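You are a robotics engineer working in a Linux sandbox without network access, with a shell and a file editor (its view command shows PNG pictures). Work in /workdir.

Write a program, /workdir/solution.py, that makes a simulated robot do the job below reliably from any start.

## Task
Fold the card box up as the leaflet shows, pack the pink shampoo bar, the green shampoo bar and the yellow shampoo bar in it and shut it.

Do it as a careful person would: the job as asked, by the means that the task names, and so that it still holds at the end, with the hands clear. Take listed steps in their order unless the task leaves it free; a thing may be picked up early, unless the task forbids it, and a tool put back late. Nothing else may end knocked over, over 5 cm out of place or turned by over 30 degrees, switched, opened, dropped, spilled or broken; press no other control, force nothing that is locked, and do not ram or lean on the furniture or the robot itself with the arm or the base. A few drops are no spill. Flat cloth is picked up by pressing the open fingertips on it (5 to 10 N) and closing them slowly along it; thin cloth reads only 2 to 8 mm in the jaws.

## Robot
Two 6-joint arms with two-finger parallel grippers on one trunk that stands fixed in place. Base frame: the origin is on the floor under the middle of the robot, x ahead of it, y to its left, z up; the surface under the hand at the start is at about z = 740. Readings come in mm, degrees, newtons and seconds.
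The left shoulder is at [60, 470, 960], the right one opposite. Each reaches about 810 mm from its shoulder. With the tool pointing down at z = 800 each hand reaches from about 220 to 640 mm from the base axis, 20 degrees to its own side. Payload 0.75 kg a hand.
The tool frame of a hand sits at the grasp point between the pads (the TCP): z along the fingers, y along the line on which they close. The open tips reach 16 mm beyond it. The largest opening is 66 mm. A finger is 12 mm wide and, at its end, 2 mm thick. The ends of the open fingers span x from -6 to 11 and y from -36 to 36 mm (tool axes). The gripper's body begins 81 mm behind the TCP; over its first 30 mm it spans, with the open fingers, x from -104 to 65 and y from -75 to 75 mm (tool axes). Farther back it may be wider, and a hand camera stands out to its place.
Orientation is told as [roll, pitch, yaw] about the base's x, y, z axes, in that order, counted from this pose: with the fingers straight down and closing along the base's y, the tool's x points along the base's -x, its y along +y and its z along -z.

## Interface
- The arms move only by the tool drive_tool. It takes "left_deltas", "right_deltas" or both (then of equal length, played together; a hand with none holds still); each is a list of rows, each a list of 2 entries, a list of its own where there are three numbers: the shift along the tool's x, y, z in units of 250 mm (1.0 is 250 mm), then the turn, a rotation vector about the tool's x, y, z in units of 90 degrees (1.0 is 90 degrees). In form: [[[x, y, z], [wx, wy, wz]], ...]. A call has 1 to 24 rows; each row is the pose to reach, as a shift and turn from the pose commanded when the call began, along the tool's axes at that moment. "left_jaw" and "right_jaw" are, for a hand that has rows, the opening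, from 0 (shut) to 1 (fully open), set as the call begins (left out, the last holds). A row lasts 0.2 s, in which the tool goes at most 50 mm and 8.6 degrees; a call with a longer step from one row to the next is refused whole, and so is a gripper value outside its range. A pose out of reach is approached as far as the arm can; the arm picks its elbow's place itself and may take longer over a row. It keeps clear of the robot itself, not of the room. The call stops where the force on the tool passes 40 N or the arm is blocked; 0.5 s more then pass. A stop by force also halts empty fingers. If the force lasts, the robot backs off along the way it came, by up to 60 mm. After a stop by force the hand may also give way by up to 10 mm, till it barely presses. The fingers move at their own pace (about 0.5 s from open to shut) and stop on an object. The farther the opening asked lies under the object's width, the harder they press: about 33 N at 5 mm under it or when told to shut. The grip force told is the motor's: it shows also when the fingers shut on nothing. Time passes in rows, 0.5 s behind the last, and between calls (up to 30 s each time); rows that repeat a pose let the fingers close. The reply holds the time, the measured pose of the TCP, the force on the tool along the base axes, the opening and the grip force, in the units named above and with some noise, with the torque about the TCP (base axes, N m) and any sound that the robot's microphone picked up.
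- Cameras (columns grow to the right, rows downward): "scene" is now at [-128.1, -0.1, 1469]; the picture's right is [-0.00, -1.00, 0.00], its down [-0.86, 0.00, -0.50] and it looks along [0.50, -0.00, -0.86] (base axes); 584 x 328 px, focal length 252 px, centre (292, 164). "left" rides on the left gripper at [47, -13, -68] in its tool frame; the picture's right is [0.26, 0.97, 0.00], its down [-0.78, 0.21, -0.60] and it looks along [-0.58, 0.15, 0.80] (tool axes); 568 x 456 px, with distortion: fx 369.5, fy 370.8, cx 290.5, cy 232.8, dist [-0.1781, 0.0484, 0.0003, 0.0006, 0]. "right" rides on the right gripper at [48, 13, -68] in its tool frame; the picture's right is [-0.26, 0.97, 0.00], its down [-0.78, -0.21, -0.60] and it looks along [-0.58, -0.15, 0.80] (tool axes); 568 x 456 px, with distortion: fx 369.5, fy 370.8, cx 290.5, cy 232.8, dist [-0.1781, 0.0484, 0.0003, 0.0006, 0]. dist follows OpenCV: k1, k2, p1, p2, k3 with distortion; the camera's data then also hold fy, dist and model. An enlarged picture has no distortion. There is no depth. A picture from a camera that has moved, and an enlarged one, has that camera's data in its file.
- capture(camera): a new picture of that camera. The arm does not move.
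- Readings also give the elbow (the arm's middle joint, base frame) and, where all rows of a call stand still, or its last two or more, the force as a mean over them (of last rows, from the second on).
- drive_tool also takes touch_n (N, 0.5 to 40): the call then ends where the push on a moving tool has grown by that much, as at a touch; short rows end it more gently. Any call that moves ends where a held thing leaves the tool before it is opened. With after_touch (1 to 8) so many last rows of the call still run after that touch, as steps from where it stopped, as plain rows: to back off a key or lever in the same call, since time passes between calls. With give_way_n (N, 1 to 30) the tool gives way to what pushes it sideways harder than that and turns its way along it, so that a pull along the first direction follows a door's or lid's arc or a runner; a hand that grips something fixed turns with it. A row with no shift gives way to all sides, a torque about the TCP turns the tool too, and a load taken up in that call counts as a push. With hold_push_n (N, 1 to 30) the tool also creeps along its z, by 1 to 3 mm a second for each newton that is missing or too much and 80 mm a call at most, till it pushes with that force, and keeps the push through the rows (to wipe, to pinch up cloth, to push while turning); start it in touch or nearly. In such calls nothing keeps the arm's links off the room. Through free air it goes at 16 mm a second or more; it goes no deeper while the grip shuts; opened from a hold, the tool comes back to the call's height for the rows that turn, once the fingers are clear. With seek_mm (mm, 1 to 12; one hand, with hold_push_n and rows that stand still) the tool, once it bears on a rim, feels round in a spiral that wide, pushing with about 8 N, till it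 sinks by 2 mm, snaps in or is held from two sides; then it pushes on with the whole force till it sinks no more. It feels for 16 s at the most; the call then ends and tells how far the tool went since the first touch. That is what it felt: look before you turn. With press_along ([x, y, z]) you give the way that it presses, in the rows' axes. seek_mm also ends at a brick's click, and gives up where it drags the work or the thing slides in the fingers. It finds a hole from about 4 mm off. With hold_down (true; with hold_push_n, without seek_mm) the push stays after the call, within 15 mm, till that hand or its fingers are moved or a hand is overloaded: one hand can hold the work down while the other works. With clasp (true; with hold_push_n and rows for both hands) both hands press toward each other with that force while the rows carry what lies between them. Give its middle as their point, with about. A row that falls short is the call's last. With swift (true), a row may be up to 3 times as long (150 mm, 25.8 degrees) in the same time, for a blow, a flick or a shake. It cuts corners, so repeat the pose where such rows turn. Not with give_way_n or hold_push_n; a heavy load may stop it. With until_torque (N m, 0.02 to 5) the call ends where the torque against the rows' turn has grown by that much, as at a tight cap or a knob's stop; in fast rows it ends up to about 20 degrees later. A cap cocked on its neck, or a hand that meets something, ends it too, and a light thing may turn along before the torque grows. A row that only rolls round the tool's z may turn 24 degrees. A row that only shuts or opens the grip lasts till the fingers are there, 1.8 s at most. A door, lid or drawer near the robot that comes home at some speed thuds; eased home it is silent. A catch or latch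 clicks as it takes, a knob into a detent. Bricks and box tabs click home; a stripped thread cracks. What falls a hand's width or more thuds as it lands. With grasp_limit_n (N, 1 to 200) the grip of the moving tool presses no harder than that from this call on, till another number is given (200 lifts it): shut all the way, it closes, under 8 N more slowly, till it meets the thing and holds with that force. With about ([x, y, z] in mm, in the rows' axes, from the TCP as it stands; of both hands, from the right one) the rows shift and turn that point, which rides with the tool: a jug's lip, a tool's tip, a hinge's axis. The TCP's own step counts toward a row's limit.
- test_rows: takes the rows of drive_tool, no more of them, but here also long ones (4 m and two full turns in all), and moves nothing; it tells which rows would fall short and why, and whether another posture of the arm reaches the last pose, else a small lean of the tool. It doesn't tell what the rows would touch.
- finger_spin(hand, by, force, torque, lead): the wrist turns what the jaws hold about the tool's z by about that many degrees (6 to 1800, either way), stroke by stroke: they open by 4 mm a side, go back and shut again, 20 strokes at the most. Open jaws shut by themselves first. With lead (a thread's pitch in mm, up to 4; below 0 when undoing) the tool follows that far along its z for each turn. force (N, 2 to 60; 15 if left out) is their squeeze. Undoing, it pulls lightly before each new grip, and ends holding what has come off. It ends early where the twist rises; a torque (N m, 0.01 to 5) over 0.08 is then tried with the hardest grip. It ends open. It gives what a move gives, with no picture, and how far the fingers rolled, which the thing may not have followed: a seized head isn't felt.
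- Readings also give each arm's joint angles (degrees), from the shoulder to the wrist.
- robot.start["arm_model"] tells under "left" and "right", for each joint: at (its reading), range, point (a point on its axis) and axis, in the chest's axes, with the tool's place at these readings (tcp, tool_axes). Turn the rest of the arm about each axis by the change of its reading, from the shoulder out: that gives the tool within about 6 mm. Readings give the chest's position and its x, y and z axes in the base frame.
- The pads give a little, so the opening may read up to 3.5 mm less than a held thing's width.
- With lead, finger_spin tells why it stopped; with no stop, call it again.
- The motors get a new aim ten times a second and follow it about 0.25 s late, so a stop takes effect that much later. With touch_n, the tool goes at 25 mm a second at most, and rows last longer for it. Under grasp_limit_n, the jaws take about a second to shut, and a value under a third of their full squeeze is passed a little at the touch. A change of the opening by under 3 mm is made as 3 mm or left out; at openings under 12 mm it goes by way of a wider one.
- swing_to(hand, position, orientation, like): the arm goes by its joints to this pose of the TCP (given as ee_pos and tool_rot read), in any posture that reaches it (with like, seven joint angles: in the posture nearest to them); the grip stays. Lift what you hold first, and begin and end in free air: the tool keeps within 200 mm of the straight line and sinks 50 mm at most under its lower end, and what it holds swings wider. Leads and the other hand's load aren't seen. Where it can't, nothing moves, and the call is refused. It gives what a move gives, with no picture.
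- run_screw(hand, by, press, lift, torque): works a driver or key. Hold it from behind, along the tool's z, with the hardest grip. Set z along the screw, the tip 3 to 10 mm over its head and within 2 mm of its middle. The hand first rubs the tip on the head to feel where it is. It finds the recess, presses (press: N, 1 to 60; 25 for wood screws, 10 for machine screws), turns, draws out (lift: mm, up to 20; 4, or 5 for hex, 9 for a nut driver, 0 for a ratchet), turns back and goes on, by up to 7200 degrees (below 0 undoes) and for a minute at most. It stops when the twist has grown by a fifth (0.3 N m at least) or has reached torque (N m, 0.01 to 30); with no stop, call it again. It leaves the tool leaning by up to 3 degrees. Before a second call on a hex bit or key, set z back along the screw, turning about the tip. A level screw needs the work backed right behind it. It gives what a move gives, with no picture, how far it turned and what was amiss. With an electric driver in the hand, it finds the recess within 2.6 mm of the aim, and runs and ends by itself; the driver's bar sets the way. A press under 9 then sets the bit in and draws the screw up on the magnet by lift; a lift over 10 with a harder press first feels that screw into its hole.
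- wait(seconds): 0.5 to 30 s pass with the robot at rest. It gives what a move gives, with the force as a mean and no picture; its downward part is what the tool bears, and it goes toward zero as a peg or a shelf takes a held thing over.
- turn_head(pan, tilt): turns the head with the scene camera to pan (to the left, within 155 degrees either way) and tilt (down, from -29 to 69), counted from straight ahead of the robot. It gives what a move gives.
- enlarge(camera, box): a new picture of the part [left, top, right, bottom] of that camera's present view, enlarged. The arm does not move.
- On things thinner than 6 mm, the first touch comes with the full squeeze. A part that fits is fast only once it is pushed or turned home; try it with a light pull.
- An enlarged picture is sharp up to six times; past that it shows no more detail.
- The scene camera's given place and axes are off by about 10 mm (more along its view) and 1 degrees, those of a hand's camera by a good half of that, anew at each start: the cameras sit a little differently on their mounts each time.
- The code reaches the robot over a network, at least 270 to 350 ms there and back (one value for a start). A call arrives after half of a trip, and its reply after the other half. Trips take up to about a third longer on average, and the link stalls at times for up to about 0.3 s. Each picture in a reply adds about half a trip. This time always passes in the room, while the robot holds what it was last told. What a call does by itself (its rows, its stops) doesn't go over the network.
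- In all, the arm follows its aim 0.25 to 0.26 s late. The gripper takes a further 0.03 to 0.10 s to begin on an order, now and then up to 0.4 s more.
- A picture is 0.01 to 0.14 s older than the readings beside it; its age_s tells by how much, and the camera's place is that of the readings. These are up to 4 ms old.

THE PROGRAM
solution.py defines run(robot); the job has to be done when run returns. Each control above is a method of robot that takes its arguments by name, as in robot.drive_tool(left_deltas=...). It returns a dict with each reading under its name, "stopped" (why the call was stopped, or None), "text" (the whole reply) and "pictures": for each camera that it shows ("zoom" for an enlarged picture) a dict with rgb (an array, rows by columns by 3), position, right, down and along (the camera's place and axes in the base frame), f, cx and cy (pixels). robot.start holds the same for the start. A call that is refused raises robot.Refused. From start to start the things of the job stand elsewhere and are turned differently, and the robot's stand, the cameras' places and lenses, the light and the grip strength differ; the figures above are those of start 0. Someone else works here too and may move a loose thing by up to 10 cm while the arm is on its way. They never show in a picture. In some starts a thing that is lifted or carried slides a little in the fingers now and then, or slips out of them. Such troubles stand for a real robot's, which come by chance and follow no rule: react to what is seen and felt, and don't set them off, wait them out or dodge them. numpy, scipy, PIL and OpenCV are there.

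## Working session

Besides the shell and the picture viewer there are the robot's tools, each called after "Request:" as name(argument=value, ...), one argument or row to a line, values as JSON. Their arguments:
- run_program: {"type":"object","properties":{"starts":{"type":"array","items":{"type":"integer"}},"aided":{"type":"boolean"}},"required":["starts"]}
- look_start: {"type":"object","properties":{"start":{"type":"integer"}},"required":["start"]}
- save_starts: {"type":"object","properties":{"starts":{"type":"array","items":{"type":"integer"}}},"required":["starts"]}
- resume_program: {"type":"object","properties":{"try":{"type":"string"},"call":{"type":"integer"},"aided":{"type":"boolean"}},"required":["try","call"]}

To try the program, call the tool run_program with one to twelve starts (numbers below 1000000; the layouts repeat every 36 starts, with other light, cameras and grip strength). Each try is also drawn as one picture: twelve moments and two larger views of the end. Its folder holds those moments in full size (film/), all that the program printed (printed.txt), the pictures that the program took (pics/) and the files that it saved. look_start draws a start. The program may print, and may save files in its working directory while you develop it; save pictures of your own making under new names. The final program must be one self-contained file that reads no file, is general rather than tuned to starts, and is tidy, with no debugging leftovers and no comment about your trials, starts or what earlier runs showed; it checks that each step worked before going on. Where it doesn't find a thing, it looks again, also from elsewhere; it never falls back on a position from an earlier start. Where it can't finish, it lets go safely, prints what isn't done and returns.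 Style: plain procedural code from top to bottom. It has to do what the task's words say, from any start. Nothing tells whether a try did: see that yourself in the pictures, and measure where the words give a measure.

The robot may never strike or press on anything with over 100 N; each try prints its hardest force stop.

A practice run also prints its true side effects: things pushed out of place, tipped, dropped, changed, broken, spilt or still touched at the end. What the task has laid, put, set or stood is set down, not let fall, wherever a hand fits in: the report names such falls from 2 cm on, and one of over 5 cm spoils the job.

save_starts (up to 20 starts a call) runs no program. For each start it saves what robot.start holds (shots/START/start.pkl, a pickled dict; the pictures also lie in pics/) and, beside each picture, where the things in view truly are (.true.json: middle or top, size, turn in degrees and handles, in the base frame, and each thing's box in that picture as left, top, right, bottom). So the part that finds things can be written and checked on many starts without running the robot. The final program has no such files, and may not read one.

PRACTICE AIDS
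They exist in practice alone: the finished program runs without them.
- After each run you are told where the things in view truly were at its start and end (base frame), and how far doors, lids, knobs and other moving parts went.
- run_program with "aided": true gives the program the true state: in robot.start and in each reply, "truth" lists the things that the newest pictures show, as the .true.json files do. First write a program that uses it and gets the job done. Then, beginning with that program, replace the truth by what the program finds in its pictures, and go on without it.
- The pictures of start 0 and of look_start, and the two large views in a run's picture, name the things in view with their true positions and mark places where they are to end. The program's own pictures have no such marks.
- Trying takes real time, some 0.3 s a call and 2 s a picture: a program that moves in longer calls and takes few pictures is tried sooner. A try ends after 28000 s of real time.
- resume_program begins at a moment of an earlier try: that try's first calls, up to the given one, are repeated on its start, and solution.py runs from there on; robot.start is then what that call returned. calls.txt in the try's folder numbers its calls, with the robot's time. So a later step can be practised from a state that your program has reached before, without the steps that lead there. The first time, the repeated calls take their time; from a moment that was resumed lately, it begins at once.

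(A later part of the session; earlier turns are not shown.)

View /workdir/m.png

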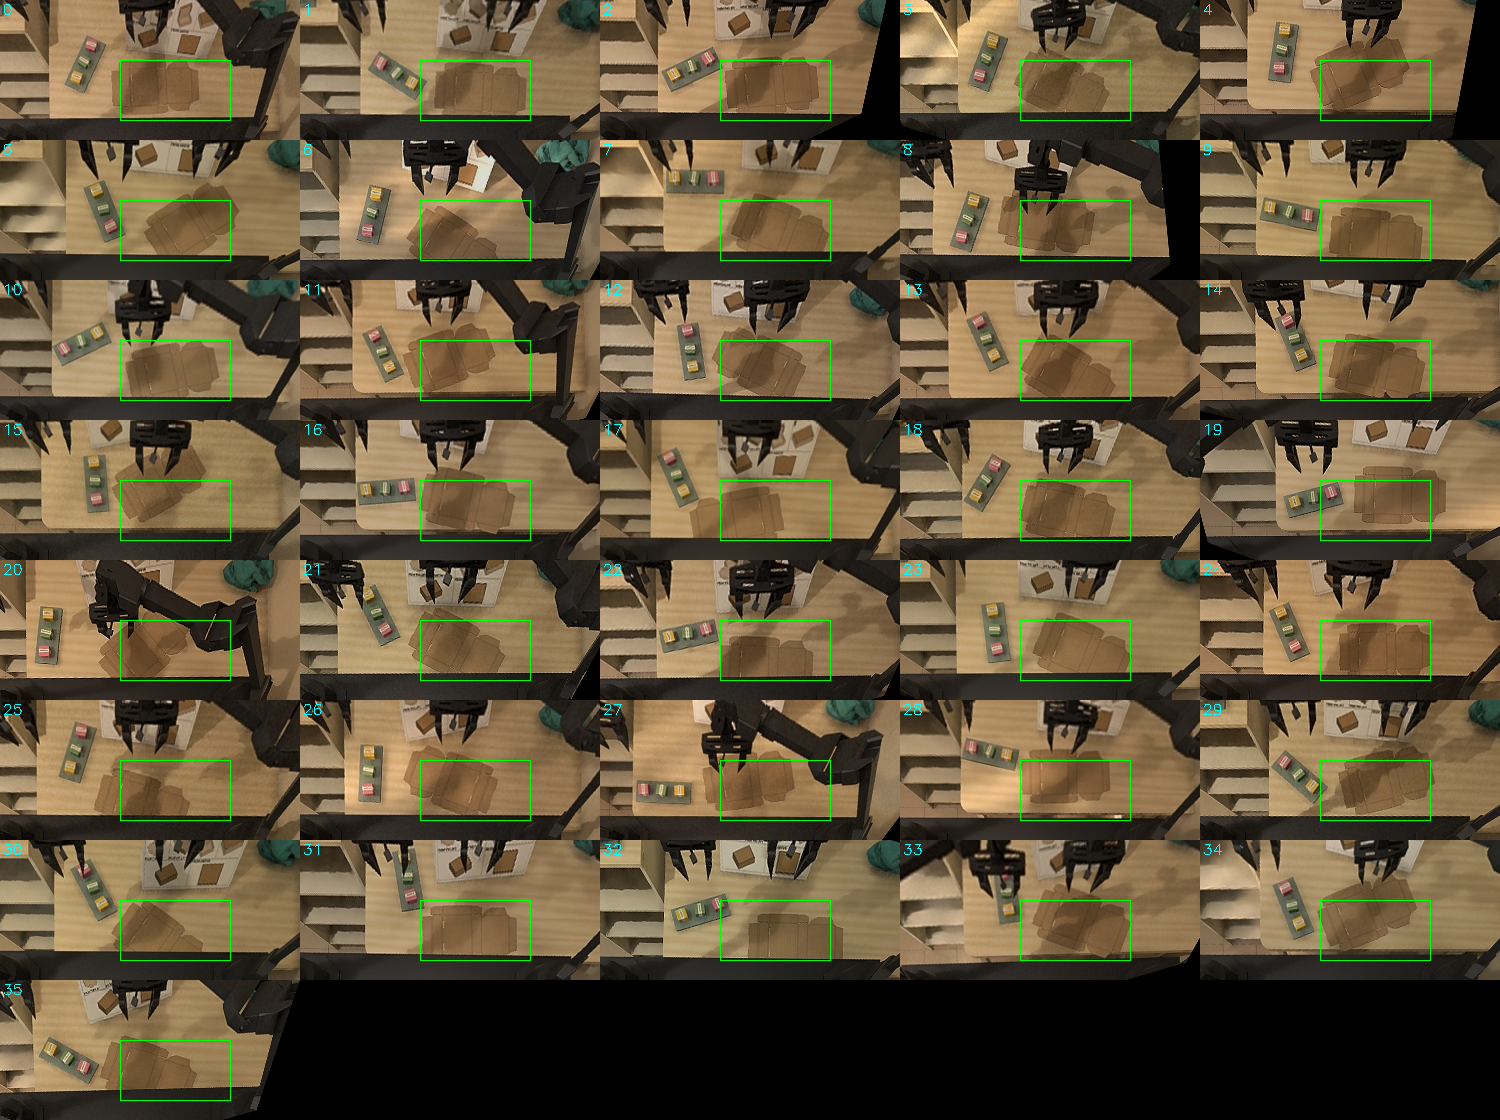

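```bash
cd /workdir; ls; ls dev; wc -l dev/*.py
```

```text
cal.pkl
dev
geo.py
lay.py
m.png
mont.py
pics
res.py
runs
shots
solution.py
start0
t.py
t2.py
t3.py
top.py
c0.py
e1.py
e10.py
e11.py
e12.py
e13.py
e14.py
e15.py
e16.py
e17.py
e18.py
e19.py
e2.py
e20.py
e21.py
e22.py
e23.py
e24.py
e25.py
e26.py
e27.py
e28.py
e29.py
e3.py
e30.py
e31.py
e32.py
e33.py
e34.py
e35.py
e36.py
e4.py
e5.py
e6.py
e7.py
e8.py
e9.py
flat.py
kin.py
lib0.py
lib1.py
lib2.py
lib3.py
p.py
q.py
r.py
r_065.py
s.py
vis.py
    3 dev/c0.py
   17 dev/e1.py
   17 dev/e10.py
   32 dev/e11.py
   15 dev/e12.py
   15 dev/e13.py
   13 dev/e14.py
   20 dev/e15.py
   10 dev/e16.py
   12 dev/e17.py
   12 dev/e18.py
   27 dev/e19.py
   23 dev/e2.py
    9 dev/e20.py
    6 dev/e21.py
   13 dev/e22.py
   15 dev/e23.py
   10 dev/e24.py
   14 dev/e25.py
   11 dev/e26.py
    6 dev/e27.py
   10 dev/e28.py
    9 dev/e29.py
   24 dev/e3.py
   14 dev/e30.py
    8 dev/e31.py
   32 dev/e32.py
    7 dev/e33.py
   15 dev/e34.py
    9 dev/e35.py
    5 dev/e36.py
   19 dev/e4.py
   22 dev/e5.py
   25 dev/e6.py
   32 dev/e7.py
   23 dev/e8.py
   58 dev/e9.py
  101 dev/flat.py
   24 dev/kin.py
   31 dev/lib0.py
   85 dev/lib1.py
  148 dev/lib2.py
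  221 dev/lib3.py
   53 dev/p.py
   73 dev/q.py
  103 dev/r.py
   75 dev/r_065.py
   45 dev/s.py
   16 dev/vis.py
 1587 total
```

```bash
cd /workdir; cat dev/lib3.py
```

```text
import numpy as np, json, warnings, pickle
from scipy.spatial.transform import Rotation as Rot
warnings.simplefilter('ignore')
np.set_printoptions(precision=1,suppress=True,linewidth=200)
R0=np.diag([-1.,1.,-1.])
A=lambda *v: np.array(v,float)
UP=A(0,0,1)
def rpy2R(r): return Rot.from_euler('xyz',r,degrees=True).as_matrix()@R0
def R2rpy(R): return Rot.from_matrix(R@R0).as_euler('xyz',degrees=True)
def rv(v): return Rot.from_rotvec(np.radians(v)).as_matrix()
def logR(R): return np.degrees(Rot.from_matrix(R).as_rotvec())
def unit(v): v=np.asarray(v,float); return v/np.linalg.norm(v)
def frame(z,y):
    z=unit(z); y=np.asarray(y,float); y=unit(y-z*(y@z)); return np.column_stack([np.cross(y,z),y,z])
def _rot(a,t):
    K=np.array([[0,-a[2],a[1]],[a[2],0,-a[0]],[-a[1],a[0],0.]]); return np.eye(3)+np.sin(t)*K+(1-np.cos(t))*K@K
def fk(h,q):
    s=1 if h=='left' else -1
    ax=[[0,0,-s],[0,1,0],[0,1,0],[-s,0,0],[0,1,0],[-s,0,0]]
    off=[[60,470*s,960],[0,0,0],[59.55,0,300],[0,0,0],[300,0,0],[0,0,0]]
    R=np.eye(3); p=np.zeros(3); P=[];Z=[]
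    for i in range(6):
        p=p+R@off[i]; P.append(p); Z.append(R@ax[i])
        R=R@_rot(ax[i],np.radians(q[i]-(90 if i==2 else 0)))
    return p+R[:,0]*199.7,R@np.array([[0,0,1.],[0,1,0],[-1,0,0]]),np.array(P),np.array(Z)
def ik(h,p,R,q):
    q=np.array(q,float)
    for _ in range(25):
        a,Ra,P,Z=fk(h,q); e=np.r_[p-a,200*np.radians(logR(R@Ra.T))]
        if np.abs(e).max()<0.02: break
        J=np.vstack([np.cross(Z,a-P).T,200*Z.T]); q+=np.degrees(np.linalg.solve(J.T@J+25*np.eye(6),J.T@e))
    return q
FRIC=A(.22,.75,.55,.25,.22,.3)
def sag(h,q):
    p,R,P,Z=fk(h,q); lev=lambda x,j:(np.cross(x-P[j],-UP)@Z[j])/1000*9.81
    hand=p-R[:,2]*110-R[:,0]*15
    return A(0,.16*(lev(P[2],1)*.9+lev(P[4],1)*.45+lev(hand,1)*.65),.2*(lev(P[4],2)*.45+lev(hand,2)*.65),.9*.65*lev(hand,3),.08*.65*lev(hand,4),0)
class G: pass
g=G()
H=('left','right')
CAL={8:{'left':A(-.25,-.19,.03,1.55,-.25,1.71),'right':A(-1.7,-1.3,1.45,4.25,-.17,1.8)}}
def init(robot,cal=None):
    g.dq=CAL[cal] if cal is not None else {h:np.zeros(6) for h in H}
    g.robot=robot; g.T={}; g.log=[]; upd(robot.start)
    g.C={h:read(h) for h in H}; g.W={h:pose(h) for h in H}; g.q={h:qm(h) for h in H}; g.s={h:np.zeros(6) for h in H}; g.b={h:np.zeros(6) for h in H}
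def upd(r):
    g.r={**getattr(g,'r',{}),'truth':None,**r}
    for l in r.get('text','').split('\n'):
        if 'sound' in l or 'lick' in l or 'thud' in l: print('SOUND',l[:150])
    for t in r.get('truth') or []: g.T[t['name'].replace('card box ','')]=t
    return r
def read(h): return np.array(g.r[h+'_ee_pos'],float), rpy2R(g.r[h+'_tool_rot'])
def qm(h): return ik(h,*read(h),np.delete(g.r[h+'_joint angles'],2))+g.dq[h]
DP={'left':A(0,0,-.4),'right':A(0,0,2.8)}
def pose(h):
    p,R=fk(h,qm(h))[:2]; return p-DP[h],R
def swing(h,p,R,**k):
    p=np.array(p,float); c=p+A(0,0,7)
    upd(g.robot.swing_to(hand=h,position=[float(x) for x in c],orientation=[float(x) for x in R2rpy(R)],**k)); g.C[h]=(c,R)
    g.W[h]=pose(h); g.q[h]=qm(h); g.s[h]=np.zeros(6); g.b[h]=np.zeros(6)
    return go(h,p,R)
def show(h,tag=''):
    r=g.r; p,R=pose(h)
    print(tag,h[0],'t',r['t'],'p',p.round(1),'e',(p-g.W[h][0]).round(1),logR(R@g.W[h][1].T).round(1),'F',np.round(r[h+'_contact_force']),'w',r[h+'_width'],(r['stopped'] or '')[:80])
def interp(a,b,step,astep):
    w=logR(b[1]@a[1].T); n=int(np.ceil(max(np.linalg.norm(b[0]-a[0])/step,np.linalg.norm(w)/astep,1e-6)))
    return [(a[0]+(b[0]-a[0])*k/n,rv(w*k/n)@a[1]) for k in range(1,n+1)]
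KP=A(80,200,240,55,110,20)
def ff(h,q,F):
    p,R,P,Z=fk(h,q); return np.degrees(np.cross(Z,(p+16*R[:,2]-P)/1000)@F/KP)
class Stop(Exception): pass
def path(P,step=30,astep=6,jaw={},hold=0,force={},still=False,**kw):
    rows={}
    for h,W in P.items():
        c=g.W[h]; rows[h]=[]; q=g.q[h]; s=g.s[h]; last=g.C[h]
        for w in W:
            f=w[2] if len(w)>2 else force.get(h); w=(np.array(w[0],float),w[1])
            for x in interp(c,w,step,astep):
                q2=solve(h,x[0]+DP[h],x[1]); assert margin(q2)>0,('reach',h,x[0],q2)
                if q2[4]<12 or abs(q2[3]-q[3])>60: q2=ik(h,x[0]+DP[h],x[1],q)
                s=s*.5 if still else np.clip(s+(q2-q)/0.25,-1,1); q=q2
                cm=fk(h,q-g.dq[h]-sag(h,q)+FRIC*s+g.b[h]+(ff(h,q,f) if f is not None else 0))[:2]
                for y in interp(last,cm,48,8.4): rows[h].append((y,x,q,s))
                last=cm
            c=w
    n=max(len(r) for r in rows.values())+hold
    for h in rows: rows[h]+=[rows[h][-1]]*(n-len(rows[h]))
    i=0
    while i<n:
        a={}
        for h in rows:
            p,R=g.C[h]
            a[h+'_deltas']=[[(R.T@(y[0][0]-p)/250).tolist(),(logR(R.T@y[0][1])/90).tolist()] for y in rows[h][i:i+24]]
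            if h in jaw: a[h+'_jaw']=float(np.clip(jaw[h]/66,0,1))
        r=upd(g.robot.drive_tool(**a,**kw))
        if any('out of reach' in k for k in r): g.r['stopped']='short '+str([(h,pose(h)[0].round(),rows[h][i:i+24][-1][1][0].round()) for h in rows])
        j=min(n,i+24); why=g.r['stopped']; lost=why and 'left the tool' in why
        if lost: j=i+max(1,int(why.split('row ')[1].split()[0])-1); print('RESYNC',why[:60]); why=None
        for h in rows:
            c=(read(h)[0]+UP*2,read(h)[1])
            g.C[h],g.W[h],g.q[h],g.s[h]=rows[h][j-1]
            if lost: g.C[h]=c; rows[h][j:j]=[(y,)+rows[h][j-1][1:] for y in interp(c,rows[h][j-1][0],48,8.4)]
        if lost:
            n=max(len(r) for r in rows.values())
            for h in rows: rows[h]+=[rows[h][-1]]*(n-len(rows[h]))
        g.log.append(dict(C=dict(g.C),W=dict(g.W),force=force,r={k:v for k,v in g.r.items() if k not in('text','pictures')}))
        if why:
            print('STOP',why)
            for h in rows: g.C[h]=read(h); g.W[h]=pose(h); g.q[h]=qm(h); g.s[h]=np.zeros(6)
            raise Stop
        i=j
    return g.r
def go(h,p,R=None,jaw=None,**kw):
    return path({h:[(p,g.W[h][1] if R is None else R)]},jaw={} if jaw is None else {h:jaw},**kw)
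def by(h,d,**kw): return go(h,g.W[h][0]+d,**kw)
def grip(h,w,n=3,**kw): return path({h:[g.W[h]]},jaw={h:w},hold=n-1,**kw)
def trim(h):
    g.b[h]=g.b[h]+0.8*(g.q[h]-qm(h)); return go(h,*g.W[h])
def land(h,step=4,mx=60,press=0):
    "down until the tool lags; returns z read at contact"
    e0=pose(h)[0][2]-g.W[h][0][2]
    for k in range(int(mx/step)):
        by(h,A(0,0,-step)); e=pose(h)[0][2]-g.W[h][0][2]
        if k==0: e0=min(max(e0,e),2)
        if e-e0>2.5: break
    z=pose(h)[0][2]; p=g.W[h][0].copy(); p[2]=z-e0-press; go(h,p); return z
def cap(c): return upd(g.robot.capture(camera=c))
def zoom(X,half=260):
    p=g.scene; d=np.array(X,float)-p['position']; z=d@p['along']; u=p['f']*(d@p['right'])/z+p['cx']; v=p['f']*(d@p['down'])/z+p['cy']; w=p['f']*half/z
    return upd(g.robot.enlarge(camera='scene',box=[int(u-w),int(v-w*.56),int(u+w),int(v+w*.56)]))
def head(pan,tilt):
    upd(g.robot.turn_head(pan=pan,tilt=tilt)); g.scene=cap('scene')['pictures']['scene']
def ang(tag=''):
    T={t['name'].replace('card box ',''):t for t in g.r.get('truth') or []}
    b=T.get('card box',{})
    print(tag,'   box',b.get('centre'),b.get('yaw'),b.get('tilt'),{n:t['now'] for n,t in T.items() if abs(t.get('now',0))>0.4})
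def B(u,v,z):
    b=g.T['card box']; return A(b['centre'][0],b['centre'][1],740+z)+rv([0,0,b['yaw']])@A(u,v,0)
def D(u,v,z): return rv([0,0,g.T['card box']['yaw']])@A(u,v,z)
def lean(d,t,ysign=1):
    "tool pointing down and along horizontal d by t deg; y (times ysign) in that plane, pointing up/ahead"
    d=unit(d); t=np.radians(t)
    return frame(d*np.sin(t)-UP*np.cos(t),ysign*(d*np.cos(t)+UP*np.sin(t)))
def log(tag):
    g.log.append(dict(tag=tag,C=dict(g.C),W=dict(g.W),r={k:v for k,v in g.r.items() if k not in('text',)}))
def dump(): pickle.dump(g.log,open('log.pkl','wb'))
QLO=A(-175,-104,2,-175,-105,-175); QHI=A(175,70,178,175,126,175)
def solve(h,p,R):
    "closed form, wrist bent down; None if out of reach"
    s=1 if h=='left' else -1
    w=np.asarray(p,float)-R[:,2]*199.7-A(60,470*s,960); r=np.hypot(w[0],w[1]); d=np.hypot(r,w[2]); a=np.hypot(59.55,300)
    if d>a+300-0.5 or d<60: return None
    q1=-s*np.degrees(np.arctan2(w[1],w[0]))
    up=np.degrees(np.arctan2(w[2],r)+np.arccos((a*a+d*d-9e4)/(2*a*d))); dn=np.degrees(np.arctan2(w[2],r)-np.arccos((9e4+d*d-a*a)/(600*d)))
    q2=90-up-11.227; q3=90-dn-q2
    M=(_rot([0,0,-s],np.radians(q1))@_rot([0,1,0],np.radians(-dn))).T@R@np.array([[0,0,-1.],[0,1,0],[1,0,0]])
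    e=Rot.from_matrix(M).as_euler('XYX',degrees=True)
    return A(q1,q2,q3,-s*e[0],e[1],-s*e[2])
def margin(q): return -99 if q is None else min((q-QLO).min(),(QHI-q).min())
def travel(h,p,R,**kw):
    p=np.array(p,float)
    q1=solve(h,p+DP[h],R); assert margin(q1)>0,('travel',h,p,q1)
    q0=g.q[h]; n=int(np.abs(q1-q0).max()/3)+1
    W=[fk(h,q0+(q1-q0)*k/n)[:2] for k in range(n+1)]
    zmin=min(W[0][0][2],W[-1][0][2])
    W=[(A(a[0],a[1],max(a[2],zmin))-DP[h],b) for a,b in W]
    K=[W[0]]
    for i in range(1,n+1):
        if i==n or np.linalg.norm(W[i+1][0]-K[-1][0])>38 or np.linalg.norm(logR(W[i+1][1]@K[-1][1].T))>7.2: K.append(W[i])
    return path({h:K[1:]},step=40,astep=7.5,**kw)
CAMP={'left':np.array([47.,-13,-68]),'right':np.array([48.,13,-68])}
def _camR(s):
    M=np.array([[s*0.26,0.97,0],[-0.78,s*0.21,-0.60],[-0.58,s*0.15,0.80]]).T
    u,_,v=np.linalg.svd(M); return u@v
CAMR={'left':_camR(1),'right':_camR(-1)}

def Bx(u,v,z): return g.bp+g.bR@A(u,v,z)
def Dx(u,v,z): return g.bR@A(u,v,z)
def setbox(x,y,yaw): g.bp=A(x,y,740); g.bR=rv([0,0,yaw])
def inbox(p): return g.bR.T@(p-g.bp)
def tip(h,side=0,P=None,w=None):
    p,R=P or pose(h); w=g.r[h+'_width'] if w is None else w
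    return p+R@A(0,side*w/2,16)
def tcp(t,R,side=0,w=0): return t-R@A(0,side*w/2,16)
def watch(h,X,d,dist=190):
    "point the hand camera at X from direction d (unit, from X to camera)"
    best=None; al=-unit(d)
    for a in range(0,360,15):
        Rc=frame(al,rv(al*a)@np.cross(al,A(.3,.2,1))); R=Rc@CAMR[h].T; p=X-al*dist-R@CAMP[h]; q=solve(h,p,R)
        if margin(q)<6 or q[4]<10 or (R[:,0]*A(0,0,1)).sum()>0.6 or (p+16*R[:,2])[2]<765: continue
        sc=Rc[2,1]+abs(q[3])/400
        if best is None or sc<best[0]: best=(sc,p,R)
    travel(h,best[1]+A(0,0,60),best[2]); go(h,best[1])

def sync(h):
    p,R=read(h); p=p+A(0,0,15)
    upd(g.robot.swing_to(hand=h,position=[float(x) for x in p],orientation=[float(x) for x in R2rpy(R)])); g.C[h]=(p,R)
    g.W[h]=pose(h); g.q[h]=qm(h); g.s[h]=np.zeros(6); g.b[h]=np.zeros(6)

def rebox():
    b=g.T['card box']; setbox(b['centre'][0],b['centre'][1],b['yaw'])
def st(tag,h,*names):
    b=g.T['card box']
    print(tag,'w%.1f f%.0f'%(g.r[h+'_width'],g.r[h+'_finger_force']),inbox(tip(h,1)),inbox(tip(h,-1)),'F',np.round(g.r[h+'_contact_force']),b['centre'],b['yaw'],b['tilt'],[g.T[n]['now'] for n in names])
def sc(t): return np.sin(np.radians(t)),np.cos(np.radians(t))
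def pick(h,p,R,x=None):
    "R or R turned half round its z, whichever is nearer the middle of the last joint"
    c=[R,R@np.diag([-1.,-1,1])]; return min(c,key=lambda R:abs(solve(h,p,R)[5]) if x is None else -R[:,0]@x)

SH={'left':A(60,470,0),'right':A(60,-470,0)}
def out(h,p): return unit((p-SH[h])*A(1,1,0))
def hold(h,p,N=15,t=45,az=0):
    for t in range(t,0,-2):
        R=lean(rv([0,0,az])@out(h,p),t); q=solve(h,tcp(p,R),R)
        if q is not None and q[4]>15 and abs(q[3])<80: break
    R=pick(h,tcp(p,R),R)
    travel(h,tcp(p+UP*60,R),R,jaw={h:0}); go(h,tcp(p+UP*6,R)); go(h,tcp(p,R),force={h:-UP*N},hold=1)
def leave(h,up=70): go(h,pose(h)[0]+UP*up)
def drag(h,at,to,N=7):
    p=Bx(*at,3); hold(h,p,N,15); R=g.W[h][1]; d=A(*to,740)-g.bp
    go(h,tcp(p+d,R),force={h:-UP*N+unit(d)*N*.7},step=15,hold=1); st('dragged',h); leave(h); rebox()
```

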